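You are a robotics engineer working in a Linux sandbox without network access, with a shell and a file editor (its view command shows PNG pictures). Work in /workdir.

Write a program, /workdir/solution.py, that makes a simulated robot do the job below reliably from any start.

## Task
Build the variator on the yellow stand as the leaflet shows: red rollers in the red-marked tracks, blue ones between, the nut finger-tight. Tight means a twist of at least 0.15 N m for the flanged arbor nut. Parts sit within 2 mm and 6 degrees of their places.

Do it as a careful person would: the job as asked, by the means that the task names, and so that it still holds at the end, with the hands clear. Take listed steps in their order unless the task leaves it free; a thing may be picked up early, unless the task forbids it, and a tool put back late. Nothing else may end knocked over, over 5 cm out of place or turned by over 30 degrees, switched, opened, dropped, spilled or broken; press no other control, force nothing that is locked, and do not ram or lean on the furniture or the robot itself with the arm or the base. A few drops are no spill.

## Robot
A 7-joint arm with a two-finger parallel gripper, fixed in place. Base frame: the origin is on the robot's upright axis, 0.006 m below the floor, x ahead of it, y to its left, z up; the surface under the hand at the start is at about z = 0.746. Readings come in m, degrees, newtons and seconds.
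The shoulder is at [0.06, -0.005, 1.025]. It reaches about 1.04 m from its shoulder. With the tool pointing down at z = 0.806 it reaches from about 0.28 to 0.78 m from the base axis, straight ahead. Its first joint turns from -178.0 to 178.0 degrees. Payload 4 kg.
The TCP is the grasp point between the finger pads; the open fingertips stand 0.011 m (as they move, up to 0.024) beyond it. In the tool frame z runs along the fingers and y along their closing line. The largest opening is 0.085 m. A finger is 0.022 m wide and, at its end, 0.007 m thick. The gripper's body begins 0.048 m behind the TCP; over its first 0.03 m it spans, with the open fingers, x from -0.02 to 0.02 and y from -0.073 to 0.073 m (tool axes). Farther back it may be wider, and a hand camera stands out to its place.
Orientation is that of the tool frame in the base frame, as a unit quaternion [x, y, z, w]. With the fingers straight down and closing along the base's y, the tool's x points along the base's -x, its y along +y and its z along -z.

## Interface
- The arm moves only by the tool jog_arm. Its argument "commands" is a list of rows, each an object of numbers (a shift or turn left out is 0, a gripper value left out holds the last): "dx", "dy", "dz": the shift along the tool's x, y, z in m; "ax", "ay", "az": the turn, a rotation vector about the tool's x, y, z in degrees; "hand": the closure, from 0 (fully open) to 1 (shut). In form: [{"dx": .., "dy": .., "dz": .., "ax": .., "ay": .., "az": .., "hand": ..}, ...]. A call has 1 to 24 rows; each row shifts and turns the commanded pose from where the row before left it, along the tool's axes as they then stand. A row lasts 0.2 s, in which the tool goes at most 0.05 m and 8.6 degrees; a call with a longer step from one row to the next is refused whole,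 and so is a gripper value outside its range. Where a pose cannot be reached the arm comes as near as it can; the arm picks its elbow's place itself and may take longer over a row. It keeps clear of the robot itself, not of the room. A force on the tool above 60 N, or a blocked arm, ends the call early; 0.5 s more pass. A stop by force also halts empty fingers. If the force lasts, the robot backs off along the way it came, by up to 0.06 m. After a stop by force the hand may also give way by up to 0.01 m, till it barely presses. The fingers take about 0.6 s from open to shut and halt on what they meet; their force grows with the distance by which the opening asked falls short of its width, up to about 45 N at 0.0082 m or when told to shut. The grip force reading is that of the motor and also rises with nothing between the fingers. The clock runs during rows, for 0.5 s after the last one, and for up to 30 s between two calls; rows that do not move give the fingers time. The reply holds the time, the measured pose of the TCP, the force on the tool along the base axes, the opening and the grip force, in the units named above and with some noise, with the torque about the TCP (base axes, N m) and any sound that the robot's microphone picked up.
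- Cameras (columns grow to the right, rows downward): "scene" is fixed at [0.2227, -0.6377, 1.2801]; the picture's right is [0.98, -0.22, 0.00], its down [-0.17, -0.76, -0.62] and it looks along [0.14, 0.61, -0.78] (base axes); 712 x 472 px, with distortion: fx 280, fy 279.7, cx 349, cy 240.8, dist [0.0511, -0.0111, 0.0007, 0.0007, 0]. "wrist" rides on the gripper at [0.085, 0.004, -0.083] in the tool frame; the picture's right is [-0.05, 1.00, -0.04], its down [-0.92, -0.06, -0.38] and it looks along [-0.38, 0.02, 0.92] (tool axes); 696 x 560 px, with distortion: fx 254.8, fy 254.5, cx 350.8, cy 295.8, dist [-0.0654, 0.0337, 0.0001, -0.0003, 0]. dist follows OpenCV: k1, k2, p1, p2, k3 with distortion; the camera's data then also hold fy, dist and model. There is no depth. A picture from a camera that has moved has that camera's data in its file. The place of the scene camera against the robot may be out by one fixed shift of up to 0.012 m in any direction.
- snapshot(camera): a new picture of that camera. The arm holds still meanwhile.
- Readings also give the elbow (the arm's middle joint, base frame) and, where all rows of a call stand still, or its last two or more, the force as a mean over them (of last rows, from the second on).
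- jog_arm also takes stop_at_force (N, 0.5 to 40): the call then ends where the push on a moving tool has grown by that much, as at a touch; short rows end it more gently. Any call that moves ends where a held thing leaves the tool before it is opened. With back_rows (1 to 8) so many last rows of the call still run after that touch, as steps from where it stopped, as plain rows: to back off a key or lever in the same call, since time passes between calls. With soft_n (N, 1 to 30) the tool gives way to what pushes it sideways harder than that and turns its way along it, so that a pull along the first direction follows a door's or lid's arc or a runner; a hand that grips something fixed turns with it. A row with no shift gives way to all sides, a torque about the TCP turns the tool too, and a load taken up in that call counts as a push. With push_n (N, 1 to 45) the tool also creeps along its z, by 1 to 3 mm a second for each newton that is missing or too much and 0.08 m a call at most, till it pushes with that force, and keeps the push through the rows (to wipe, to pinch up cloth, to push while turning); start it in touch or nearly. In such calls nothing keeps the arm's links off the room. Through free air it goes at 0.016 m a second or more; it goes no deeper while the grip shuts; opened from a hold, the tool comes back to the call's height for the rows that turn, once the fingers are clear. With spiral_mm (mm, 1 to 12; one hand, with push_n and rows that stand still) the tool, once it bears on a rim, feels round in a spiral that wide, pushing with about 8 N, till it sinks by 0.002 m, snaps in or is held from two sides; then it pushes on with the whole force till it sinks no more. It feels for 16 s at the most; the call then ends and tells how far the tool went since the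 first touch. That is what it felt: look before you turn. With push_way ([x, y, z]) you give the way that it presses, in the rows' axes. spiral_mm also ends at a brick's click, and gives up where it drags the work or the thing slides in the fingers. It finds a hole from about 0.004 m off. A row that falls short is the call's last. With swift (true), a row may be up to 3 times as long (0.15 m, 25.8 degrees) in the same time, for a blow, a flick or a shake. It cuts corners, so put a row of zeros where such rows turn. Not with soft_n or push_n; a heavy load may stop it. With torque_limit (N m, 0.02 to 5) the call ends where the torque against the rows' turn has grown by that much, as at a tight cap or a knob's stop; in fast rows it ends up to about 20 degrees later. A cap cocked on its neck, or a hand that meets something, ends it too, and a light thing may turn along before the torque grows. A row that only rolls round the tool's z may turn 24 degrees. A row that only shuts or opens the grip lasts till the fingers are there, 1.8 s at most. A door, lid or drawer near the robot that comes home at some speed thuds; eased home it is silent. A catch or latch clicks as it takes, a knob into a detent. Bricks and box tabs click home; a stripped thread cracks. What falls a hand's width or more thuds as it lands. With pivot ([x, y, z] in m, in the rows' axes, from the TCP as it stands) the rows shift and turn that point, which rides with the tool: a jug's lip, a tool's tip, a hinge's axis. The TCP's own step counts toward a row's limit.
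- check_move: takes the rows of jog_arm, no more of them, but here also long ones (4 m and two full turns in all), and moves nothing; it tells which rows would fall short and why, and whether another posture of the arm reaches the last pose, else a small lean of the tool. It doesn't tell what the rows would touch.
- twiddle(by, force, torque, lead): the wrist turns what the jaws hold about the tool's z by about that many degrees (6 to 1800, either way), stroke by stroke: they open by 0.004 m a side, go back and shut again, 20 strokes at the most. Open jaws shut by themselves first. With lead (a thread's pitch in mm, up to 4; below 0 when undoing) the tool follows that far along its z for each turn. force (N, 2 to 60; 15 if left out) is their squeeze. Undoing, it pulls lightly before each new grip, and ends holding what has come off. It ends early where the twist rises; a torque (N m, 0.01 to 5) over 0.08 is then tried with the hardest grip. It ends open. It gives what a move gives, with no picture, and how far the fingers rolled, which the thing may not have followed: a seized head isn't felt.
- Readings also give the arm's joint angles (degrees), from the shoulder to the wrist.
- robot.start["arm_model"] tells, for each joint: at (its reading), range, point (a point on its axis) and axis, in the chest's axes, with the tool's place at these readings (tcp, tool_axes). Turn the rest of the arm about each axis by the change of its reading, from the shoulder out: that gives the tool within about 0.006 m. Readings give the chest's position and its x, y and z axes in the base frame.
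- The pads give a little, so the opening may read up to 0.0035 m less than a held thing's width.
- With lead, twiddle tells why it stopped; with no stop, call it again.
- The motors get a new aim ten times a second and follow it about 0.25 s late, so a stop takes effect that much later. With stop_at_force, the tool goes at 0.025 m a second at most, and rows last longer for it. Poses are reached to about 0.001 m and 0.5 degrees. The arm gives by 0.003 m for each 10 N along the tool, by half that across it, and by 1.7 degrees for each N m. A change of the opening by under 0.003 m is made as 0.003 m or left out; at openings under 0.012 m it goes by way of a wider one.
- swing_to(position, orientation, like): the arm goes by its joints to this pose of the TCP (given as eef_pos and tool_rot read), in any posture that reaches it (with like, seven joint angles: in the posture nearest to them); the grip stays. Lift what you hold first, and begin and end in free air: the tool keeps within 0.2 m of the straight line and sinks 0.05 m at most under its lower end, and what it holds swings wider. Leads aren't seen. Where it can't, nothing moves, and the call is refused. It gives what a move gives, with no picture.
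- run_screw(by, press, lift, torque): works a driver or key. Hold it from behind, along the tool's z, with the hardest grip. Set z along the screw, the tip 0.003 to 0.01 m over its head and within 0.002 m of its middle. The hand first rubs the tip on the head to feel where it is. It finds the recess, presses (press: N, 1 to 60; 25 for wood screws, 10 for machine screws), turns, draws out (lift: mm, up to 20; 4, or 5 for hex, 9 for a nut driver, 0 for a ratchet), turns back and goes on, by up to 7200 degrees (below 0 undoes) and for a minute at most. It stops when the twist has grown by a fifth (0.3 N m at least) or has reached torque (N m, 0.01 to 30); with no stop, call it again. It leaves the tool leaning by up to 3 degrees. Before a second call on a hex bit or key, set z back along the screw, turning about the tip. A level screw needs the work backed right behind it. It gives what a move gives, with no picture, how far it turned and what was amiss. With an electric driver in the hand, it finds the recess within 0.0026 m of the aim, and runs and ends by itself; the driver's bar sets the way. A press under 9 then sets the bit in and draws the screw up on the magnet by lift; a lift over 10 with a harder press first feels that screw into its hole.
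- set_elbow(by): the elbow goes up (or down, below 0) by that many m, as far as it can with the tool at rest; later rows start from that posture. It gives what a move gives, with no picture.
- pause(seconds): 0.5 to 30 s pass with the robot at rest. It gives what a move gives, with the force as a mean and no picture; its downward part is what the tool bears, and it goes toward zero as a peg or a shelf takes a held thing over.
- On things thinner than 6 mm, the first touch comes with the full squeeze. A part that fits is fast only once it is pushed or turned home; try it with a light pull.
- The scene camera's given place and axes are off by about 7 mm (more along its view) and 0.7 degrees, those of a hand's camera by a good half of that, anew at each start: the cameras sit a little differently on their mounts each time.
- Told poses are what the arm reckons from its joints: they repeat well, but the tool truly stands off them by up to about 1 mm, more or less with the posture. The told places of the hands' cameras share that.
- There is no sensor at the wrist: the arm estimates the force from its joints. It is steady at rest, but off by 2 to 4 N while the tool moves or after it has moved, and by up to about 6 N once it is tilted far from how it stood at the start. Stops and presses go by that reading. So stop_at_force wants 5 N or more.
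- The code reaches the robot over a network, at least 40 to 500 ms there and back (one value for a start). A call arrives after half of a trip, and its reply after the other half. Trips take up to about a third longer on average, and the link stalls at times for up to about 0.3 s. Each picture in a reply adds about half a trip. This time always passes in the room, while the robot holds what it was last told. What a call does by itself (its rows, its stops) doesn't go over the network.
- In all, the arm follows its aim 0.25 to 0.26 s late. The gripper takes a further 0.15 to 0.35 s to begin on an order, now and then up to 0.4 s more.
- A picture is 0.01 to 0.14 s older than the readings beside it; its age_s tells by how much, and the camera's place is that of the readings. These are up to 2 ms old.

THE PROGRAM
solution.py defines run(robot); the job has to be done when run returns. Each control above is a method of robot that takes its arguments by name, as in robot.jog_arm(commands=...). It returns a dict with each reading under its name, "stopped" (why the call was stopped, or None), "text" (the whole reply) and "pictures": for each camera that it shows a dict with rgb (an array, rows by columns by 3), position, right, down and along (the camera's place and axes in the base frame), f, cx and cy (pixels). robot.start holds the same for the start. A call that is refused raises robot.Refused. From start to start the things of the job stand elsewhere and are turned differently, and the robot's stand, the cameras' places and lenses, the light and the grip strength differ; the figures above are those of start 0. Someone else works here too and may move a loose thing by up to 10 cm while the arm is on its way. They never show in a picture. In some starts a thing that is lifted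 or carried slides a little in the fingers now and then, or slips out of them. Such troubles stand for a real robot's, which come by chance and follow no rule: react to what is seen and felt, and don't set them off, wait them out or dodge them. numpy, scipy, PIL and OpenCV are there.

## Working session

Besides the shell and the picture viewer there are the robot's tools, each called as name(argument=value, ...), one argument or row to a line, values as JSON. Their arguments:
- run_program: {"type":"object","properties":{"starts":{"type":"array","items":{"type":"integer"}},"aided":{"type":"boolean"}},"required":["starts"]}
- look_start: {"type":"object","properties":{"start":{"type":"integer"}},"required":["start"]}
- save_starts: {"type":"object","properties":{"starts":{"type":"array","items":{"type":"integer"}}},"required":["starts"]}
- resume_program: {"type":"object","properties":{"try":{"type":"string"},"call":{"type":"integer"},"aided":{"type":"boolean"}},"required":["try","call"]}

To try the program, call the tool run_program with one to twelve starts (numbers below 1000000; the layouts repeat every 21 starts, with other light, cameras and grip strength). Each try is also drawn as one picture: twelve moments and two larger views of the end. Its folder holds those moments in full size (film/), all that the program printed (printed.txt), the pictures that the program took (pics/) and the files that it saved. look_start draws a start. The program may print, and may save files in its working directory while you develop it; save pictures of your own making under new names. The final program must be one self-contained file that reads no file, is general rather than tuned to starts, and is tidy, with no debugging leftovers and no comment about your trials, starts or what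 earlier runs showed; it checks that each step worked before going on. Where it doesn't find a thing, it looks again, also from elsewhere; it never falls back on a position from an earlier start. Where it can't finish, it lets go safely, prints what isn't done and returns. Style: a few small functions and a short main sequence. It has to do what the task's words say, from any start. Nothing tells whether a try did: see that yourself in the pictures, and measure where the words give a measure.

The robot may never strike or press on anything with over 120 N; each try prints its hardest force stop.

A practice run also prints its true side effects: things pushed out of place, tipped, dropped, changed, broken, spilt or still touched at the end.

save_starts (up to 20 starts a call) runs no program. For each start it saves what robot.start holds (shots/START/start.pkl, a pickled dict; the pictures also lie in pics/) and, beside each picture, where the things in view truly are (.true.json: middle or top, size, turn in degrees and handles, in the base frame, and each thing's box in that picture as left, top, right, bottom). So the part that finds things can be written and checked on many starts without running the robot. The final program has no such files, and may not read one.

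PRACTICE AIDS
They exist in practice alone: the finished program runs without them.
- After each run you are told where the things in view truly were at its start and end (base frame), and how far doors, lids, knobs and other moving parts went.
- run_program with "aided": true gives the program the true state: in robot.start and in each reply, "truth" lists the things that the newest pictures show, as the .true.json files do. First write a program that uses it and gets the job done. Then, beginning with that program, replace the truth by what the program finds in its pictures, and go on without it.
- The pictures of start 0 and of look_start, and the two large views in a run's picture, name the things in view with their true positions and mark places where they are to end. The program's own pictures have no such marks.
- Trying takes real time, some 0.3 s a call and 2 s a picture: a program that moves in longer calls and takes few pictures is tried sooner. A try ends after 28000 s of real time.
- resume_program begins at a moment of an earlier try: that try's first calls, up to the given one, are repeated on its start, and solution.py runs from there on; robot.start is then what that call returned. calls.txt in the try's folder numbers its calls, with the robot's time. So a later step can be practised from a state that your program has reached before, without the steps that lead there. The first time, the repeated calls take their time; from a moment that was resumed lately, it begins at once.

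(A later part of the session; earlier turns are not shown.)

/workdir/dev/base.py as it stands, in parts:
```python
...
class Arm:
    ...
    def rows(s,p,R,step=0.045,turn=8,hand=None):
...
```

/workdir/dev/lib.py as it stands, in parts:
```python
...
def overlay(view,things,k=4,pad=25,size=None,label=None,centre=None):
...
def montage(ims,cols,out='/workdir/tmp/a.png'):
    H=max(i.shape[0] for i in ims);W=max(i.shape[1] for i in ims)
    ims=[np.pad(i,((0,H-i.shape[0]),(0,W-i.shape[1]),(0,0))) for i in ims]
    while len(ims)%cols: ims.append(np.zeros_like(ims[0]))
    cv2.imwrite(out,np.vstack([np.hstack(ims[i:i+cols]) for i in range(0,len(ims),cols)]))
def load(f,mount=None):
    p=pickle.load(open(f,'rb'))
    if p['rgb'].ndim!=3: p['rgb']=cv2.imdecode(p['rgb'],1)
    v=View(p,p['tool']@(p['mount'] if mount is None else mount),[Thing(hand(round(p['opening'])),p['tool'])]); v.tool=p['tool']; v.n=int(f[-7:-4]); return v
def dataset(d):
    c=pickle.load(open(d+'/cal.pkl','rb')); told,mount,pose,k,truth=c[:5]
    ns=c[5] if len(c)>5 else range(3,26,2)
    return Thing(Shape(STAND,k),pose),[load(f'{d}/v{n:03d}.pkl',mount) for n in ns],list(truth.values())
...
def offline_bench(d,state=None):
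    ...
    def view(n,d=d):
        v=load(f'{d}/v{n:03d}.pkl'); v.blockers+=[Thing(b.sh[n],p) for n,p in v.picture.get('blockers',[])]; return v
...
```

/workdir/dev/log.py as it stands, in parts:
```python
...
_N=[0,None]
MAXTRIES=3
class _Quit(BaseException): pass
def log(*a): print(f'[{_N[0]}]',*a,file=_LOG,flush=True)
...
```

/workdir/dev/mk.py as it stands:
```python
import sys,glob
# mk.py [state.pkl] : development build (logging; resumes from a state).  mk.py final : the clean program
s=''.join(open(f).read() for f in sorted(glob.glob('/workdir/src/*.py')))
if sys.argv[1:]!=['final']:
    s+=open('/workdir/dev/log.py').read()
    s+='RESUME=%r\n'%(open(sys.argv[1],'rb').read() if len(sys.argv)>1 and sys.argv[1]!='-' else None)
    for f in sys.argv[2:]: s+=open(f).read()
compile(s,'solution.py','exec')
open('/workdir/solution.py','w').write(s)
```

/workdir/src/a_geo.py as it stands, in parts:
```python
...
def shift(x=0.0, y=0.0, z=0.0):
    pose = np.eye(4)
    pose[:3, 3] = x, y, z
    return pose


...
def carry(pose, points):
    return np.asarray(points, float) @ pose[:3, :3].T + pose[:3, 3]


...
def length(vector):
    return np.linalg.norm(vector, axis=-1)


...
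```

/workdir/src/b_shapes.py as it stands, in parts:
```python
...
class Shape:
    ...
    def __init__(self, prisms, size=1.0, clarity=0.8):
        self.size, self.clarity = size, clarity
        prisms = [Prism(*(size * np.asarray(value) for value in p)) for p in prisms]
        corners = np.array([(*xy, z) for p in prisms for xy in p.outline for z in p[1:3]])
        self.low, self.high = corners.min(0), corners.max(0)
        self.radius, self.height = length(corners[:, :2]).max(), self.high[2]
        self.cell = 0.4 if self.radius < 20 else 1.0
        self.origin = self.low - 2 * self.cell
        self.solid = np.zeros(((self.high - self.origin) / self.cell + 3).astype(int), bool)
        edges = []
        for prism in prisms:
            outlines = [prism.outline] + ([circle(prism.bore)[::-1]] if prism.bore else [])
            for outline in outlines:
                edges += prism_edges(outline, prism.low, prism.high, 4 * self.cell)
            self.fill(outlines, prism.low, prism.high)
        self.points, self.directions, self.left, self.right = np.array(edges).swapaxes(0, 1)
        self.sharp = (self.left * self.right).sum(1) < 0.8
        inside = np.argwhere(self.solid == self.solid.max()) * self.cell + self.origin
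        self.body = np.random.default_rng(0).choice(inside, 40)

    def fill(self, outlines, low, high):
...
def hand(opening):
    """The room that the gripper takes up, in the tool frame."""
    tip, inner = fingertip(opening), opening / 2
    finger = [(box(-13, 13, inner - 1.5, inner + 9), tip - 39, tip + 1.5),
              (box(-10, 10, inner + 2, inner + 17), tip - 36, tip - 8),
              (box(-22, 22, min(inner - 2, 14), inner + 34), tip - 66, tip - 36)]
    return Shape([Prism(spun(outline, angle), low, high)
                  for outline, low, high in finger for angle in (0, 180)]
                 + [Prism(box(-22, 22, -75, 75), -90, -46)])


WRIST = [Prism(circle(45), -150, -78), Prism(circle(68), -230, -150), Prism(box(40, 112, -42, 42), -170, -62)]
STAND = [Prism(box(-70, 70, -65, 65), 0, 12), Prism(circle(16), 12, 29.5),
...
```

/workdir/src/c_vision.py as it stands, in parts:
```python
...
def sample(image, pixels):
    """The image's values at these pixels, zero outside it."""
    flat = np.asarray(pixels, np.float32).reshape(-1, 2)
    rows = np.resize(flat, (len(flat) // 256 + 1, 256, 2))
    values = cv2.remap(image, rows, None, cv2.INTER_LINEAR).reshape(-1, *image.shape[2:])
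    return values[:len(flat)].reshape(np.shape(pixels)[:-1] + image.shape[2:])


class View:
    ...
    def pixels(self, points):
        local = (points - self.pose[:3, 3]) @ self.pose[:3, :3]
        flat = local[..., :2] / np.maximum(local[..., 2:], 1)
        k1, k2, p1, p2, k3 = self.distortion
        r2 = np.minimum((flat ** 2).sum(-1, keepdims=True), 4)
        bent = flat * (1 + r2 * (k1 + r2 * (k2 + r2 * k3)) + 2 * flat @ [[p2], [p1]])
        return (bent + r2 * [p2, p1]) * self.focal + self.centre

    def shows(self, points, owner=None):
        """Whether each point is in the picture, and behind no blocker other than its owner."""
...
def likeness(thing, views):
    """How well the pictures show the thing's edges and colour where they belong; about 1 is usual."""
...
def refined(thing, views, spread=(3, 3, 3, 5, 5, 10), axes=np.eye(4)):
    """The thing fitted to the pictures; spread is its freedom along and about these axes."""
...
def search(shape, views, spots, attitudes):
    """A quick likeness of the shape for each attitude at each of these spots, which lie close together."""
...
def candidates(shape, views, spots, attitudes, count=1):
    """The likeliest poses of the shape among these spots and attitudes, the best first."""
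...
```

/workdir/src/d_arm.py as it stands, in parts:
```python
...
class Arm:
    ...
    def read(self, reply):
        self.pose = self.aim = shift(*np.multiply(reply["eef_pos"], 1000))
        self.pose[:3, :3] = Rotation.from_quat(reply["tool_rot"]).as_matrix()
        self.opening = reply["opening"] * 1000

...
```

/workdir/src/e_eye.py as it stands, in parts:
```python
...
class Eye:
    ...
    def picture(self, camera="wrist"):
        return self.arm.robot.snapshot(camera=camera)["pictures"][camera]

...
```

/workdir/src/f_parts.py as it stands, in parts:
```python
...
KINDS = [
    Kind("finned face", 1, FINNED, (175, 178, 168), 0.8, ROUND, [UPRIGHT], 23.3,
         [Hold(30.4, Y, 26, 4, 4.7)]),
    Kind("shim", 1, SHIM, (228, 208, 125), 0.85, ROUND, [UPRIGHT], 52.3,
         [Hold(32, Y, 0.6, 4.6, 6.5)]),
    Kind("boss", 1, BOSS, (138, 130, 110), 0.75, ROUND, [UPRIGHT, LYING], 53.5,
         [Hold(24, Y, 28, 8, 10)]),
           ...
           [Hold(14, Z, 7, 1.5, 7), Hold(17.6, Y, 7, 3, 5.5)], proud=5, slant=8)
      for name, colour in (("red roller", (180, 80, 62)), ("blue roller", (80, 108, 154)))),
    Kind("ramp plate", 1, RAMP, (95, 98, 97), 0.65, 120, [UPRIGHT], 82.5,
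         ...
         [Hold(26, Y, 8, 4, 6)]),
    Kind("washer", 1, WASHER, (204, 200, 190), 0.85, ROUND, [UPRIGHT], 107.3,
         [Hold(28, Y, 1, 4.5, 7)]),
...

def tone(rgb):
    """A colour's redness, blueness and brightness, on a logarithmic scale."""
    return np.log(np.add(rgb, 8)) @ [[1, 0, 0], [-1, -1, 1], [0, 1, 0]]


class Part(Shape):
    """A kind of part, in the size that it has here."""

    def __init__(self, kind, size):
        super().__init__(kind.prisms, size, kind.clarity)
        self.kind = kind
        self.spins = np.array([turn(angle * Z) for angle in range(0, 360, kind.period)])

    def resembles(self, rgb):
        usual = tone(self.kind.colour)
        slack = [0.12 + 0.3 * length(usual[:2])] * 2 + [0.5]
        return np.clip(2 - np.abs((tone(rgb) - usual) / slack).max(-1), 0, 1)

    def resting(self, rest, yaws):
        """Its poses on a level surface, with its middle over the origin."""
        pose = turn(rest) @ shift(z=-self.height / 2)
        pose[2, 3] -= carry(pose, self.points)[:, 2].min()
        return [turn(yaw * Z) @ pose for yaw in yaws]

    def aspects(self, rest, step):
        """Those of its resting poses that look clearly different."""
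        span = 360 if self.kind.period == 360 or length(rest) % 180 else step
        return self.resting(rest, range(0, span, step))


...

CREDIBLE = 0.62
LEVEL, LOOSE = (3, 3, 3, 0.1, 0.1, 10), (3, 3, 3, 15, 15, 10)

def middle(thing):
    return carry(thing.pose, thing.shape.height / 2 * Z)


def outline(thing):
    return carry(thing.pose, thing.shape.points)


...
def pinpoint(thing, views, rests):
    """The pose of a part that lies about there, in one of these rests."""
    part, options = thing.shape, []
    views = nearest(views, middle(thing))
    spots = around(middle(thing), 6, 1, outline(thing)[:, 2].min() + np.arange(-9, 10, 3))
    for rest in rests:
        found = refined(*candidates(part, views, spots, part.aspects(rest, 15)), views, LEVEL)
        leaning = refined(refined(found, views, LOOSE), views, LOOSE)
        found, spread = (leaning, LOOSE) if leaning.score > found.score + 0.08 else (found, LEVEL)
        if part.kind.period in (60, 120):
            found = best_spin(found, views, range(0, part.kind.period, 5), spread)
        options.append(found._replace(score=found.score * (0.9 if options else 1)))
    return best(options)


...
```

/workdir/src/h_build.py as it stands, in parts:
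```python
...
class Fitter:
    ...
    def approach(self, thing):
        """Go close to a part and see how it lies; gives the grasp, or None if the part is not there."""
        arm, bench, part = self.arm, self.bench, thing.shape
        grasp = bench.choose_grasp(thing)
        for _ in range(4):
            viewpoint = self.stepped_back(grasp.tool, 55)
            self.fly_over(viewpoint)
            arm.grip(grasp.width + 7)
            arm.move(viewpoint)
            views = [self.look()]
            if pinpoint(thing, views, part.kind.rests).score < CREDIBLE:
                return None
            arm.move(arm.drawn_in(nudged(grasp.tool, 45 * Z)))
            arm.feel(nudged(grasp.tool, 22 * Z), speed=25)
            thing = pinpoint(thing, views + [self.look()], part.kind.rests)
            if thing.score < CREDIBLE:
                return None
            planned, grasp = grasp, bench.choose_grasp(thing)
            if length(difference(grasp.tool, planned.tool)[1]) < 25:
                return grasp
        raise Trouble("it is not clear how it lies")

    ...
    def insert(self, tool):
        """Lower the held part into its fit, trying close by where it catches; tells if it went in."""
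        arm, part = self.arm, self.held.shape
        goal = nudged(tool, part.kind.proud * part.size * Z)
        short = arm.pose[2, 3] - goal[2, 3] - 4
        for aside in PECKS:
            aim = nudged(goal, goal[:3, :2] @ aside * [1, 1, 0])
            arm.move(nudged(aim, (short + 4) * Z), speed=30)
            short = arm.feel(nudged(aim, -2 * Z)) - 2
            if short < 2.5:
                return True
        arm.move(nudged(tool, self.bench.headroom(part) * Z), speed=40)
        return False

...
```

```bash
cd /workdir && grep -E '^\[(8[3-9]|9[0-9]|10[0-9]|12[0-5])\]' runs/019_start8/log.txt | tr -s ' ' | sed 's/M \[.*\] w/w/; s/q347.*\] t/t/' | cut -c1-170; for s in 0 2 3 8; do grep -E 'jog_arm 1 ' runs/019_start$s/log.txt | awk '{for(i=1;i<=NF;i++) if($i=="w" && $(i+2)>5) printf "%s/%s ",$(i+1),$(i+2)}' | cut -c1-400; echo; done
cat > tmp/t1.py <<'E'
exec(open('/workdir/dev/lib.py').read())
b=offline_bench('runs/019_start8',189)
part=b.sh['red roller']
t=min([t for t in b.loose if t.shape is part],key=lambda s:length(middle(s)-[240,-603,758]))
ims=[]
for n in (194,198,200,202):
    v=b.view(n); r=pinpoint(t,[v],part.kind.rests); print(n,likeness(t,[v]),r.score,middle(r)-middle(t)); ims.append(overlay(v,[t,r],size=400,pad=40))
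montage(ims,4)
E
python3 tmp/t1.py
```

```text
[83] confirm [-0.1 -0.2 0.4] 0.88 truth[-0.4 0.4 -1. ] t0
[83] ATTEMPT boss
[83] grasp boss 1.10 [ 320. -250. 28.] r361 t0 | tilt 0 yaw -1 w 23.5 0s
[84] jog_arm 2 [ 256. -426.1 940. ] F [1.4, 1.2, -0.8] w 35.1 0.1 t 179.7 
[85] swing_to 0 [ 277.1 -207.9 940.1] F [2.0, -0.4, 1.0] w 35.1 0.1 t 182.1 
[86] jog_arm 1 [ 277. -207.9 940. ] F [2.0, -0.4, 0.9] w 31.2 0.0 t 183.2 
[87] jog_arm 4 [ 277.2 -208.5 847.6] F [-0.3, 1.0, -0.9] w 30.8 0.0 t 184.8 
[89] jog_arm 3 [ 320.7 -250.6 837.5] F [-1.3, 1.3, -0.3] w 30.8 0.0 t 186.8 
[90] jog_arm 5 {'stop_at_force': 7} [ 320.6 -249.6 814.2] F [-0.7, 1.9, 0.0] w 31.2 0.1 t 188.6 
[91] grasp boss 0.62 [ 319.2 -250.3 23.2] r360 t0 truth[54. 8.3 -4.7] t0 | tilt -0 yaw -0 w 23.5 0s
[92] jog_arm 1 [ 319.3 -249.9 806. ] F [0.4, 2.1, 1.5] w 30.8 0.1 t 190.4 
[93] jog_arm 7 {'stop_at_force': 7} [ 319.4 -250.1 787.5] F [0.3, -0.2, 1.7] w 31.2 0.1 t 192.7 
[94] jog_arm 1 [ 319.5 -250. 787.4] F [0.6, 0.0, 1.7] w 13.2 0.1 t 194.3 
[95] jog_arm 1 [ 319.5 -250.1 787.4] F [0.6, 0.0, 1.7] w 31.2 0.2 t 195.7 
[96] jog_arm 3 [ 319.5 -250.3 818.2] F [0.5, -0.8, 0.3] w 31.2 0.1 t 197.1 
[96] NO pick 31.2
[96] SEEK
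[97] jog_arm 5 [ 319. -249.7 939.7] F [0.0, -1.7, 0.0] w 31.2 0.0 t 198.9 
[98] jog_arm 1 [ 319. -249.6 939.5] F [-0.2, -1.7, 0.1] w 85.3 0.0 t 200.9 
[99] swing_to 0 [ 371.5 -244.4 948.9] F [-0.2, 1.0, 2.2] w 85.3 0.1 t 202.4 
[101] swing_to 0 [ 281.2 -192. 949.4] F [0.4, 0.2, -1.0] w 85.3 0.1 t 204.6 
[103] swing_to 0 [ 282.6 -295.2 948.9] F [1.3, 0.5, -1.1] w 85.3 0.0 t 206.9 
[104] look_for 6s boss 1.00 [ 352.7 -293.9 748.5] lean[ 0. -0.] yaw3.1 1
[104] ATTEMPT boss
[104] grasp boss 1.00 [ 352.7 -293.9 27.6] r415 t0 | tilt -0 yaw -2 w 23.5 0s
[105] swing_to 0 [ 312.1 -250.2 939.8] F [1.4, -0.1, 0.6] w 85.3 0.1 t 214.4 
[106] jog_arm 1 [ 312.1 -250.2 939.9] F [1.3, -0.2, 0.5] w 30.4 0.2 t 216.2 
[107] jog_arm 4 [ 310.7 -249.9 847.4] F [0.9, 0.3, 0.1] w 30.4 0.0 t 217.8 
[109] jog_arm 3 [ 352.7 -294.1 837.5] F [-0.1, -1.7, -1.7] w 30.4 0.1 t 220.1 
[120] register [-0.3 -0. -0.1]
[120] hold [0.2 0.1 0.1] [ 0.1 -0.8 0. ] 0.99 truth[ 0.7 0.1 -0.1] t0
[121] jog_arm 1 [ 334.6 -496.9 911.7] F [0.0, 0.3, 0.2] w 23.2 29.6 t 237.0 
[122] jog_arm 24 {'stop_at_force': 7} [ 335.3 -497.2 863.6] F [0.7, -1.7, -0.7] w 23.2 30.0 t 242.6 
[123] jog_arm 15 {'stop_at_force': 7} [ 335.4 -497.5 840.6] F [0.5, 1.5, 0.7] w 23.2 30.0 t 246.2 STOP
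[124] jog_arm 1 [ 335.2 -497.7 844.8] F [0.6, 0.3, -0.2] w 23.2 29.8 t 247.2 
[125] jog_arm 5 {'stop_at_force': 7} [ 335.2 -497.8 837. ] F [-1.1, 0.9, 4.5] w 23.2 30.2 t 249.2 
[125] insert [3.7, 0.1]
29.3/38.0 29.3/37.9 30.7/37.7 30.7/37.1 23.3/39.0 23.3/38.8 33.1/42.3 33.1/43.1 13.7/40.8 13.7/41.1 13.7/43.4 13.7/43.1 13.7/43.6 13.7/42.8 13.7/43.0 13.7/43.8 13.7/43.1 13.7/43.3 13.7/41.9 13.7/41.7 40.1/40.3 40.1/40.9 15.1/43.5 15.1/43.8 15.1/44.2 15.6/42.2 15.6/41.7 15.6/41.8 15.1/42.6 15.1/41.9 15.1/41.8 24.7/40.7 24.7/40.3 26.4/38.2 26.4/38.1 18.5/40.5 18.5/40.4 

30.4/35.1 30.4/34.7 30.1/34.7 30.1/34.8 30.1/34.9 30.1/34.2 30.1/35.2 30.1/35.1 30.1/34.3 30.1/34.2 30.1/34.1 30.1/34.0 30.1/33.6 29.5/34.1 29.5/33.9 29.5/34.0 29.5/35.1 29.5/35.2 29.5/35.0 29.5/35.1 29.5/34.6 29.5/35.1 29.5/34.8 29.5/35.4 29.5/34.5 29.5/34.5 29.5/34.7 29.5/35.0 29.5/33.9 29.5/34.9 29.5/34.2 29.5/34.3 29.5/35.2 29.5/34.5 29.5/35.0 29.5/34.5 29.5/35.2 29.5/34.8 29.5/35.3 29.5/35.8 

29.5/20.2 29.5/18.8 

29.5/30.9 29.5/31.3 31.2/29.6 31.2/29.1 23.2/29.6 23.2/29.6 23.2/29.8 33.6/31.5 33.6/31.3 13.6/25.8 13.6/26.2 14.0/30.4 13.6/30.3 

194 0.08447097206358106 0.3904714597821011 [ 2.16 -5.15  0.58]
198 0.3984140424001703 0.5920278349018894 [ 1.94 -4.72 -1.55]
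200 0.181295957634848 0.7021705090153456 [ 5.08 -4.87 -5.84]
202 0.3155396610847786 0.37969669937540285 [-5.54 -1.07  6.66]
```

View /workdir/tmp/a.png

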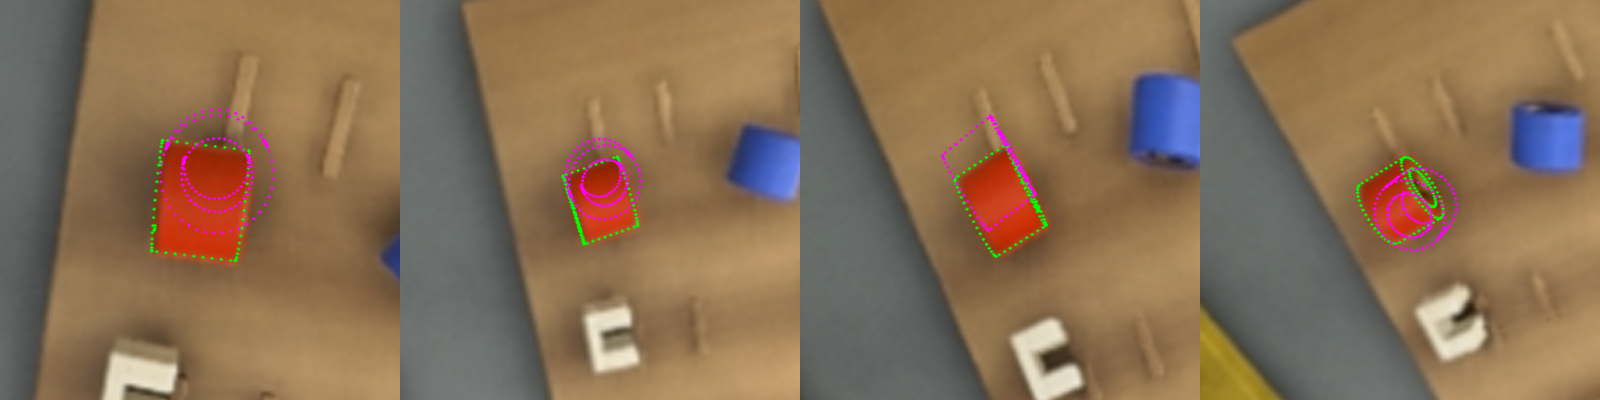

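```bash
cd /workdir && cat > solution.py <<'E'
def run(robot):
    def j(rows):
        r=robot.jog_arm(commands=rows); print(rows[0],len(rows),round(r['eef_pos'][2],4),r['opening'],r['finger_force'],r['stopped']); return r
    j([{"hand":0.76}]); j([{"hand":0.85}]); j([{"hand":1}]); j([{}]*5)
    j([{"dz":-0.01}]*3); j([{"dz":0.01}]*3); j([{"dz":-0.01}]*3); j([{"dz":0.01}]*3)
E
dev/lg 019_start0 | grep 'grasp.*truth' | awk '{print $3,$4,$5}' | tr '\n' ';'
```

```text
finned face 1.02;shim 1.00 [;boss 0.96 [;movable face 1.13;red roller 1.14;red roller 1.10;red roller 1.05;blue roller 1.18;blue roller 1.16;blue roller 1.01;blue roller 1.08;blue roller 0.96;ramp plate 1.06;slide guide 1.24;slide guide 1.22;slide guide 1.26;collar 1.03 [;washer 1.04 [;
```

resume_program(
  try="019_start3",
  call=36,
)

```text
start 3: the program ran to its end; ended at 120 s after 8 calls; force stops 0; side effects: va fixed is still touched; picture: runs/020_start3/film.png
truly, at the start (base frame, m): finned drive face middle [0.672, -0.317, 0.773], turned -104.0 degrees; brass shim middle [0.15, -0.546, 0.768], turned -135.0 degrees; long sliding boss middle [0.455, -0.255, 0.778], turned 113.0 degrees; movable drive face middle [0.562, -0.395, 0.778], turned -126.0 degrees; red weight roller middle [0.304, -0.632, 0.768], turned 60.0 degrees; blue weight roller middle [0.174, -0.611, 0.768], turned -99.0 degrees; red weight roller middle [0.267, -0.641, 0.768], turned 90.0 degrees; blue weight roller middle [0.237, -0.576, 0.768], turned 150.0 degrees; red weight roller middle [0.28, -0.591, 0.768], turned 116.0 degrees; blue weight roller middle [0.243, -0.678, 0.768], turned -23.0 degrees; notched ramp plate middle [0.587, -0.209, 0.775], turned -153.0 degrees; slide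 guide middle [0.305, -0.671, 0.766], turned -133.0 degrees; slide guide middle [0.278, -0.726, 0.766], turned 151.0 degrees; slide guide middle [0.231, -0.628, 0.766], turned 36.0 degrees; short spacer collar middle [0.244, -0.537, 0.756], turned 32.0 degrees; arbor washer middle [0.081, -0.665, 0.769], turned 41.0 degrees
truly, at the end (base frame, m): finned drive face middle [0.673, -0.317, 0.773], turned -105.0 degrees; brass shim middle [0.15, -0.546, 0.768], turned -135.0 degrees; long sliding boss middle [0.455, -0.255, 0.778], turned 113.0 degrees; movable drive face middle [0.562, -0.395, 0.778], turned -126.0 degrees; red weight roller middle [0.304, -0.632, 0.768], turned 60.0 degrees; blue weight roller middle [0.174, -0.611, 0.768], turned -99.0 degrees; red weight roller middle [0.267, -0.641, 0.768], turned 90.0 degrees; blue weight roller middle [0.237, -0.576, 0.768], turned 150.0 degrees; red weight roller middle [0.28, -0.591, 0.768], turned 116.0 degrees; notched ramp plate middle [0.587, -0.209, 0.775], turned -153.0 degrees; slide guide middle [0.231, -0.628, 0.766], turned 36.0 degrees; short spacer collar middle [0.244, -0.537, 0.756], turned 32.0 degrees; arbor washer middle [0.081, -0.665, 0.769], turned 41.0 degrees; pulley board middle [0.577, -0.301, 0.764], turned -144.0 degrees; variator arbor middle [0.382, -0.488, 0.81], turned 174.0 degrees; variator leaflet middle [0.609, -0.696, 0.882], turned -137.0 degrees
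{'hand': 0.76} 1 0.8051 0.0295 18.4 None
{'hand': 0.85} 1 0.8051 0.0295 18.4 None
{'hand': 1} 1 0.8051 0.0295 18.4 None
{} 5 0.8051 0.0295 18.2 None
{'dz': -0.01} 3 0.835 0.0208 0.1 stopped in row 3: the held thing left the tool; the commanded pose is now the measured one
{'dz': 0.01} 3 0.8109 0.0 12.2 None
{'dz': -0.01} 3 0.8348 0.0 16.6 None
{'dz': 0.01} 3 0.8109 0.0 12.2 None
```

```bash
cd /workdir && cat > solution.py <<'E'
def run(robot):
    def j(rows):
        r=robot.jog_arm(commands=rows); t=[t for t in robot.snapshot(camera='wrist')['truth'] if t['name'].startswith('finned')][0]
        print(rows[0],len(rows),r['time'],round(r['eef_pos'][2],4),r['opening'],r['finger_force'],r['contact_force'][2],r['stopped'],round(r['eef_pos'][2]-t['centre'][2],4),t['tilt']); return r
    j([{"hand":0.76}])
    for i in range(9):
        if j([{"dz":-0.002}]*3)['stopped']: break
E
```

```text
(no output)
```

resume_program(
  try="019_start3",
  call=36,
  aided=true,
)

```text
start 3: the program ran to its end; ended at 129 s after 20 calls; force stops 0; side effects: va fixed is still touched; picture: runs/021_start3/film.png
truly, at the start (base frame, m): finned drive face middle [0.672, -0.317, 0.773], turned -104.0 degrees; brass shim middle [0.15, -0.546, 0.768], turned -135.0 degrees; long sliding boss middle [0.455, -0.255, 0.778], turned 113.0 degrees; movable drive face middle [0.562, -0.395, 0.778], turned -126.0 degrees; red weight roller middle [0.304, -0.632, 0.768], turned 60.0 degrees; blue weight roller middle [0.174, -0.611, 0.768], turned -99.0 degrees; red weight roller middle [0.267, -0.641, 0.768], turned 90.0 degrees; blue weight roller middle [0.237, -0.576, 0.768], turned 150.0 degrees; red weight roller middle [0.28, -0.591, 0.768], turned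 116.0 degrees; blue weight roller middle [0.243, -0.678, 0.768], turned -23.0 degrees; notched ramp plate middle [0.587, -0.209, 0.775], turned -153.0 degrees; slide guide middle [0.305, -0.671, 0.766], turned -133.0 degrees; slide guide middle [0.278, -0.726, 0.766], turned 151.0 degrees; slide guide middle [0.231, -0.628, 0.766], turned 36.0 degrees; short spacer collar middle [0.244, -0.537, 0.756], turned 32.0 degrees; arbor washer middle [0.081, -0.665, 0.769], turned 41.0 degrees
truly, at the end (base frame, m): finned drive face middle [0.672, -0.316, 0.827], turned -104.0 degrees; brass shim middle [0.15, -0.546, 0.768], turned -135.0 degrees; long sliding boss middle [0.455, -0.255, 0.778], turned 113.0 degrees; movable drive face middle [0.562, -0.395, 0.778], turned -126.0 degrees; red weight roller middle [0.304, -0.632, 0.768], turned 60.0 degrees; blue weight roller middle [0.174, -0.611, 0.768], turned -99.0 degrees; red weight roller middle [0.267, -0.641, 0.768], turned 90.0 degrees; blue weight roller middle [0.237, -0.576, 0.768], turned 150.0 degrees; red weight roller middle [0.28, -0.591, 0.768], turned 116.0 degrees; blue weight roller middle [0.243, -0.678, 0.768], turned -23.0 degrees; notched ramp plate middle [0.587, -0.209, 0.775], turned -153.0 degrees; slide guide middle [0.305, -0.671, 0.766], turned -133.0 degrees; slide guide middle [0.278, -0.726, 0.766], turned 151.0 degrees; slide guide middle [0.231, -0.628, 0.766], turned 36.0 degrees; short spacer collar middle [0.244, -0.537, 0.756], turned 32.0 degrees; arbor washer middle [0.081, -0.665, 0.769], turned 41.0 degrees
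{'hand': 0.76} 1 109.5 0.8051 0.0295 18.4 -1.5 None 0.0321 0
{'dz': -0.002} 3 111.5 0.8099 0.0295 18.6 -4.2 None 0.0319 0
{'dz': -0.002} 3 113.5 0.8165 0.0295 18.3 -4.3 None 0.0315 0
{'dz': -0.002} 3 115.5 0.8224 0.0295 18.0 -3.7 None 0.0314 0
{'dz': -0.002} 3 117.6 0.8286 0.0295 18.3 -2.8 None 0.0316 0
{'dz': -0.002} 3 119.7 0.8351 0.0295 18.1 -1.7 None 0.0321 0
{'dz': -0.002} 3 121.8 0.8405 0.0295 18.3 -3.2 None 0.0315 0
{'dz': -0.002} 3 124.0 0.8469 0.0295 18.3 -2.8 None 0.0319 0
{'dz': -0.002} 3 126.0 0.8526 0.0295 18.2 -2.7 None 0.0316 0
{'dz': -0.002} 3 128.1 0.8593 0.0295 18.6 -2.5 None 0.0323 0
```

```bash
cd /workdir && cat > tmp/col.py <<'E'
exec(open('/workdir/dev/lib.py').read())
N=dict(finned='finned',shim='brass',boss='long',movable='movable',red='red',blue='blue',ramp='notched',slide='slide',collar='short',washer='arbor w',nut='flanged')
parts=[Part(k,.97) for k in KINDS]
D={k.name:[] for k in KINDS}
def add(tag,v,truth):
    for p in parts:
        for t in truth:
            if t['name'].startswith(N[p.kind.name.split()[0]]):
                c=np.array(t['centre'])*1000
                if c[2]>790: continue
                pose=shift(*c)@shift(z=-p.height/2)
                body=carry(pose,p.body)
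                if 'roller' in p.kind.name: body=c+(body-c)*.7
                s=v.shows(body)
                if s.mean()>.8: D[p.kind.name].append((tag,length(v.pose[:3,3]-c),*sample(v.rgb,v.pixels(body[s])).mean(0)))
for d in sorted(glob.glob('runs/016_*')+glob.glob('runs/019_*')):
    stand,V,T=dataset(d)
    for f in sorted(glob.glob(d+'/v*.pkl'))[:70]:
        v=load(f,V[0].tool is None or inv(V[0].tool)@V[0].pose); add(int(d.split('start')[1]),v,v.picture.get('truth') or T)
pickle.dump(D,open('tmp/col.pkl','wb'))
E
cat > tmp/col2.py <<'E'
import pickle,numpy as np
np.set_printoptions(precision=2,suppress=True,linewidth=200)
D=pickle.load(open('tmp/col.pkl','rb'))
for k,a in D.items():
    a=np.array(a); a=a[a[:,1]<420]; c=a[:,2:]; m=c.max(1)+15
    f=np.c_[(c[:,0]-c[:,1])/m,(c[:,2]-c[:,1])/m,np.log(m)]
    print(f'{k:13s}',len(a),np.median(c,0).round(),*[np.percentile(f[:,i],[2,50,98]) for i in range(3)])
E
python3 tmp/col.py; python3 tmp/col2.py
```

```text
finned face   133 [163. 163. 144.] [-0.06  0.01  0.07] [-0.19 -0.1   0.01] [4.67 5.2  5.44]
shim          89 [220. 205. 118.] [-0.    0.06  0.21] [-0.47 -0.34 -0.18] [5.15 5.46 5.6 ]
boss          80 [116. 106.  86.] [-0.02  0.07  0.17] [-0.24 -0.16 -0.06] [4.66 4.88 5.22]
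movable face  128 [118. 115. 103.] [-0.03  0.03  0.11] [-0.16 -0.11 -0.02] [4.66 4.9  5.2 ]
red roller    453 [168.  62.  51.] [0.43 0.57 0.66] [-0.24 -0.09  0.06] [4.99 5.21 5.49]
blue roller   448 [ 67.  94. 136.] [-0.25 -0.16  0.03] [-0.06  0.27  0.45] [4.75 5.02 5.43]
ramp plate    66 [84. 86. 81.] [-0.09 -0.01  0.04] [-0.09 -0.05  0.06] [4.41 4.62 4.95]
slide guide   497 [179. 171. 140.] [-0.02  0.05  0.1 ] [-0.22 -0.14 -0.1 ] [5.06 5.27 5.47]
collar        123 [75. 74. 67.] [-0.07  0.01  0.06] [-0.15 -0.08  0.03] [4.27 4.51 4.91]
washer        96 [227. 223. 217.] [-0.05  0.02  0.06] [-0.12 -0.03  0.02] [5.17 5.49 5.59]
nut           1 [235. 226. 138.] [0.03 0.03 0.03] [-0.35 -0.35 -0.35] [5.52 5.52 5.52]
```

```bash
cd /workdir && python3 - <<'E'
p='src/f_parts.py'; s=open(p).read()
a=s.index('def tone(rgb):'); b=s.index('class Part(Shape):')
s=s[:a]+'''def tone(rgb):
    """A colour's redness and blueness, and the logarithm of its brightness."""
    bright = np.max(rgb, -1, keepdims=True) + 15
    return np.concatenate([np.dot(rgb, [[1, 0], [-1, -1], [0, 1]]) / bright, np.log(bright)], -1)


'''+s[b:]
s=s.replace("slack = [0.12 + 0.3 * length(usual[:2])] * 2 + [0.5]","slack = [0.1 + 0.2 * length(usual[:2])] * 2 + [0.5]")
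s=s.replace("(180, 80, 62)","(175, 63, 48)").replace("(80, 108, 154)","(67, 95, 142)").replace("(175, 178, 168)","(168, 168, 153)").replace("(138, 130, 110)","(128, 119, 99)").replace("(204, 200, 190)","(212, 209, 201)")
s=s.replace('''    for rest in rests:
        found = refined(*candidates(part, views, spots, part.aspects(rest, 15)), views, LEVEL)
''','''    guesses = [next(candidates(part, views, spots, part.aspects(rest, 15))) for rest in rests]
    for guess in guesses + [thing]:
        found = refined(guess, views, LEVEL)
''')
s=s.replace("CREDIBLE = 0.62\n","CREDIBLE, CERTAIN = 0.62, 0.74\n")
open(p,'w').write(s)
p='src/h_build.py'; s=open(p).read()
s=s.replace("            if thing.score < CREDIBLE:\n                return None","            if thing.score < CERTAIN:\n                return None")
s=s.replace('''        short = arm.pose[2, 3] - goal[2, 3] - 4
''','''        goal[2, 3] = max(goal[2, 3], outline(self.bench.built[0])[:, 2].max() - PALM + 3)
        short = arm.pose[2, 3] - goal[2, 3] - 4
''')
open(p,'w').write(s)
p='src/b_shapes.py'; s=open(p).read()
s=s.replace("WRIST = [","PALM = 48\nWRIST = [").replace("-90, -46)])","-90, 2 - PALM)])")
open(p,'w').write(s)
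E
cat > tmp/t2.py <<'E'
exec(open('/workdir/dev/lib.py').read())
b=offline_bench('runs/019_start3',66)
part=b.sh['finned face']
t=[t for t in b.loose if t.shape is part][0]
ims=[]
for n in (62,64,70):
    v=b.view(n); r=pinpoint(t,[v],part.kind.rests); print(n,likeness(t,[v]),r.score,middle(r)-middle(t)); ims.append(overlay(v,[t,r],size=450,pad=40))
montage(ims,3)
E
python3 tmp/t1.py; python3 tmp/t2.py; cat tmp/det.py
```

```text
194 1.0710405182174991 1.2122502665148813 [-0.52  0.44 -3.28]
198 1.1015178789773992 1.0986765659222664 [-0.42  0.16 -1.9 ]
200 1.0173060312778641 1.0937007955048714 [-0.16 -0.32 -1.93]
202 0.7841449177510985 0.7991932193236002 [-0.87 -1.16  1.51]
62 0.9722837171055848 0.8892510150720134 [0.49 0.36 0.86]
64 0.9788182760427939 0.8852417649095392 [-0.21  0.02  0.57]
70 0.9681200447756538 0.876476700956789 [-0.06  0.09  0.56]
exec(open('dev/lib.py').read())
cv2.setNumThreads(1)
for d in sys.argv[1:]:
    stand,V,T=dataset(d); k=stand.shape.size; foot=stand.pose[:3,3]; out=unit((foot-[60,0,0])*[1,1,0]); t0=time.time()
    L=find_leaflet(V,foot,out); msg=f'{d} leaf {time.time()-t0:.0f}s '+str([(carry(np.linalg.inv(L),np.array(t['centre'])*1000).round(),round(t['yaw']-heading(L[:,0]))) for t in T if 'leaf' in t['name']])+str(carry(np.linalg.inv(L),foot).round())
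    spots=carry(shift(*foot)@turn(heading(out)*Z),lattice(np.arange(-300,280,2),np.arange(-560,560,2),[0,9*k,18*k])).reshape(-1,3)
    l=carry(np.linalg.inv(L),spots); spots=spots[(np.abs(l[:,0])>215)|(l[:,1]<0)]
    found=[]
    for kind in KINDS:
        t0=time.time(); p=Part(kind,k); found+=sightings(p,V,spots,kind.rests[:1]); msg+=f' {time.time()-t0:.0f}'
    print(msg); t0=time.time()
    new=newcomers(found,[stand]); o=[]
    for kind in KINDS:
        r=[]
        for f in [f for f in new if f.shape.kind is kind]:
            g=f; t=min(T,key=lambda t:length(np.array(t['centre'])*1000-middle(g))); e=length(np.array(t['centre'])*1000-middle(g))
            tilt=length(lean(g.pose[:3,2])); tilt=abs(tilt-length(kind.rests[0]))
            r.append(f'{g.score:.2f}'+('' if e<3.5 and kind.name.split()[0] in t['name'] else f"!{t['name'][:5]}{e:.0f}")+(f"/t{tilt:.0f}:{t['tilt']}" if tilt>2 or t['tilt']>2 else ''))
        rest=[f.score for f in found if f.shape.kind is kind and not any(length(middle(f)-middle(n))<6 and n.shape is f.shape for n in new)]
        o.append(kind.name[:4]+' '+' '.join(r)+' MISSING'*(kind.count-len(r))+f' ({max(rest+[0]):.2f})')
    print('   ',' | '.join(o).replace('0.','.'),f'{time.time()-t0:.0f}s',flush=True)
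```

View /workdir/tmp/a.png

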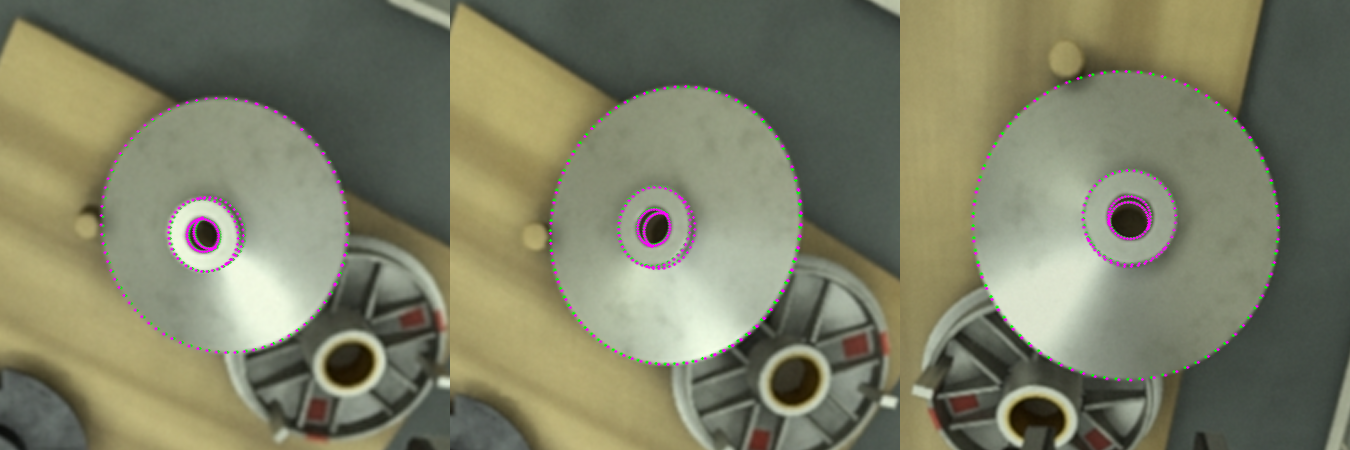

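```bash
cd /workdir && sed -i 's/^MAXTRIES=3/MAXTRIES=4/' dev/log.py && python3 dev/mk.py && cat > dev/sum.py <<'E'
import sys,glob,re
import numpy as np
def vec(s): return np.array([float(x) for x in s.replace(',',' ').split()])
for a in sys.argv[1:]:
  for d in sorted(glob.glob(f'/workdir/runs/{a}*' if 'start' not in a else f'/workdir/runs/{a}'),key=lambda d:int(d.split('start')[1])):
    print('==',d.split('/')[-1]); part=''; shown=''; spin=''
    for l in open(d+'/log.txt'):
        l=re.sub(' +',' ',l.rstrip()) if not re.match(r'\[\d+\]     ',l) else None
        if l is None: continue
        w=l.split(); k=w[1] if len(w)>1 else ''; V=[vec(x) for x in re.findall(r'\[([-\d., ]+)\]',l)][1:]; odd=True
        if k=='ATTEMPT': part=' '.join(w[2:]); continue
        if k=='cal': l=f'k {w[-2]}'; print('  ',l,'stand',round(np.hypot(V[1][0]-60,V[1][1]))); continue
        if k=='look_for' and part=='': odd=w[-1]!='17'
        if k=='grasp':
            t=re.search(r'truth\[([^\]]+)\]',l); tilt=abs(int(re.search(r'tilt (-?\d+)',l)[1])); sc=float(re.search(r' (\d\.\d\d) ',l)[1])
            odd=(t is not None and (2<np.abs(vec(t[1])).max() or tilt>12 or sc<.85)) or int(w[-1][:-1])>5
        if k=='register':
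            odd=np.abs(V[0]).max()>1
            if 'spin' in l: spin=w[-1]
        if k=='hold': odd=np.abs(V[0]).max()>1.2 or np.abs(V[1]).max()>3 or (len(V)>2 and np.abs(V[2]).max()>2)
        if k=='insert': odd=len(V[0])>2 or V[0][-1]>1.5
        if k=='confirm': odd=len(V)>1 and np.abs(V[1]).max()>(4.5 if 'roller' in part else 2)
        if k=='TEXT': odd='fingers rolled' not in l or ('stopped' in l and 'rose to the torque' not in l); l=l.replace('; the commanded pose is now the measured one','')
        if k=='NO' and w[2]=='pick' and last=='NO': odd=False
        if k=='TROUBLE' and 'slipped' in l: odd=False
        if k=='END': l+=' spin '+spin+' | '+open(d+'/printed.txt').read().strip()[:70] if glob.glob(d+'/printed.txt') else ''
        last=k
        if odd:
            print('  ',(part+': ' if part!=shown else '')+l[:170]); shown=part
E
```

```text
(no output)
```

run_program(
  starts=[1,2,3,4,5,6,7,9,10,11],
  aided=true,
)

```text
start 1: the simulator could not run this start; take another

start 2: the simulator could not run this start; take another

start 3: the simulator could not run this start; take another

start 4: the simulator could not run this start; take another

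start 5: the simulator could not run this start; take another

start 6: the simulator could not run this start; take another

start 7: the simulator could not run this start; take another

start 9: the simulator could not run this start; take another

start 10: the simulator could not run this start; take another

start 11: the simulator could not run this start; take another
```

```bash
cd /workdir; python3 dev/sum.py 022
```

```text
== 022_start1
   k 0.955 stand 671
== 022_start2
   k 0.997 stand 585
== 022_start3
   k 0.996 stand 585
== 022_start4
   k 0.986 stand 543
== 022_start5
   k 0.922 stand 570
== 022_start6
   k 0.987 stand 597
== 022_start7
   k 0.928 stand 615
== 022_start9
   k 0.982 stand 636
== 022_start10
   k 0.978 stand 582
== 022_start11
   k 0.976 stand 621
```

```bash
cd /workdir && free -m; nproc; cat /sys/fs/cgroup/memory.max /sys/fs/cgroup/memory.peak /sys/fs/cgroup/cpu.max 2>/dev/null; cat /sys/fs/cgroup/memory.events 2>/dev/null; ps aux --sort=-%cpu | head -8 | cut -c1-160; df -h /workdir | tail -1; for s in 1 2 5 11; do ls -lt --time-style=full-iso runs/022_start$s | head -4 | cut -c24-; tail -n 3 runs/022_start$s/log.txt | cut -c1-200; done
```

```text
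               total        used        free      shared  buff/cache   available
Mem:            3984         343        3649          13         212        3641
Swap:              0           0           0
2
USER       PID %CPU %MEM    VSZ   RSS TTY      STAT START   TIME COMMAND
root        51 20.2  0.0      0     0 ?        S    10:48 125:41 [kswapd0]
root       356  1.7  0.0      0     0 ?        I<   10:48  10:56 [kworker/1:1H-kblockd]
root         1  0.6  0.3  65612 13420 ?        S<Ll 10:48   3:59 /process_api --firecracker-init --addr 0.0.0.0:2024 --max-ws-buffer-size 32768 --block-local-co
root      4338  0.2  0.0      0     0 ?        I    21:05   0:00 [kdamond.0]
root      1927  0.1  0.0      0     0 ?        I    11:17   1:01 [kworker/0:1-cgroup_pidlist_destroy]
root      4146  0.1  0.0      0     0 ?        I    13:18   0:36 [kworker/1:0-mm_percpu_wq]
/dev/vda        252G  2.8G   79G   4% /

t    661 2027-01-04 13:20:12.468681991 +0000 cal.pkl
t   1639 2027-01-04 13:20:12.456681991 +0000 log.txt
t 619857 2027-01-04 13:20:09.645853833 +0000 v027.pkl
[24]     swing_to 0  [ 236.1 -729.8  988.5] F [-1.3, -0.6, 0.0] M [0.11, -0.41, 0.17] w 85.3 0.0 q347 [-0.6, 22.5, 0.3] t 55.0 
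[26]     swing_to 0  [ 421.2 -604.7  990.9] F [-0.4, -0.9, 0.6] M [0.08, -0.29, 0.1] w 85.3 0.1 q347 [0.9, 38.9, 0.5] t 56.9 
[27] cal [-4.69 -0.97  4.76  0.12  0.15 -0.09] [ 499.3 -506.8  744.9] lean[0. 0.] yaw-148.1 k 0.955 1.03

t    661 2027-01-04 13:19:36.487270826 +0000 cal.pkl
t   1642 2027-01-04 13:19:36.480680474 +0000 log.txt
t 608948 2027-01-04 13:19:34.984680410 +0000 v027.pkl
[24]     swing_to 0  [ 141.1 -675.2  978.8] F [0.1, 1.0, -0.1] M [-0.14, -0.03, -0.04] w 85.1 0.0 q347 [1.3, 49.9, 0.0] t 58.6 
[26]     swing_to 0  [ 329.  -550.4  979.8] F [-0.8, 1.6, 0.5] M [-0.1, -0.16, 0.05] w 85.1 0.0 q347 [-0.5, 69.8, -0.9] t 60.9 
[27] cal [-1.64  2.64 -1.31 -0.23  0.12 -0.07] [ 407.9 -470.9  739.5] lean[0. 0.] yaw-132.2 k 0.997 1.01

t    661 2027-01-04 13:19:58.643820454 +0000 cal.pkl
t   1621 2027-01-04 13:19:58.624681408 +0000 log.txt
t 501769 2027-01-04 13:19:55.580681279 +0000 v027.pkl
[24]     swing_to 0  [ 234.8 -645.6  980.9] F [-0.7, -0.2, 1.0] M [0.01, -0.02, 0.09] w 85.0 0.1 q347 [1.4, 53.4, 1.1] t 55.9 
[26]     swing_to 0  [ 400.2 -492.8  981.9] F [-0.6, 0.0, 0.4] M [0.04, -0.01, 0.09] w 85.0 0.0 q347 [1.1, 73.2, 0.9] t 58.0 
[27] cal [-4.59 -2.28  3.83  0.04  0.16 -0.01] [ 477.  -388.1  747. ] lean[0. 0.] yaw-157.1 k 0.922 1.06

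t    661 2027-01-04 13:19:33.898728875 +0000 cal.pkl
t   1633 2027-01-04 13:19:33.892680364 +0000 log.txt
t 590412 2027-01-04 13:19:33.289563399 +0000 v027.pkl
[24]     swing_to 0  [ 314.8 -663.1  973.1] F [0.5, -0.3, 0.2] M [-0.03, 0.21, -0.1] w 85.3 0.0 q347 [1.5, 39.5, 1.4] t 53.7 
[26]     swing_to 0  [ 467.5 -501.1  971.8] F [-0.1, 1.1, -0.5] M [-0.16, 0.08, 0.09] w 85.3 0.1 q347 [0.6, 62.1, 1.4] t 56.5 
[27] cal [ 1.07 -6.62 -7.8   0.11 -0.11 -0.3 ] [ 544.1 -388.3  735.7] lean[0. 0.] yaw-118.6 k 0.976 1.0
```

```bash
cd /workdir && python3 - <<'E'
p='/workdir/src/b_shapes.py'; s=open(p).read()
s=s.replace('''        inside = np.argwhere(self.solid == self.solid.max()) * self.cell + self.origin
        self.body = np.random.default_rng(0).choice(inside, 40)
''','''        inside = np.random.default_rng(0).choice(np.flatnonzero(self.solid == self.solid.max()), 40)
        self.body = np.transpose(np.unravel_index(inside, self.solid.shape)) * self.cell + self.origin
''')
open(p,'w').write(s)
E
sed -i 's/b.look_for(b.parts,/b.look_for(b.parts[:2],/' tmp/mem.py; timeout 500 python3 tmp/mem.py runs/022_start1; python3 dev/mk.py
```

```text
import 80 1
views 241 4
look 296 18
finn 1.01 shim 1.06 2
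```

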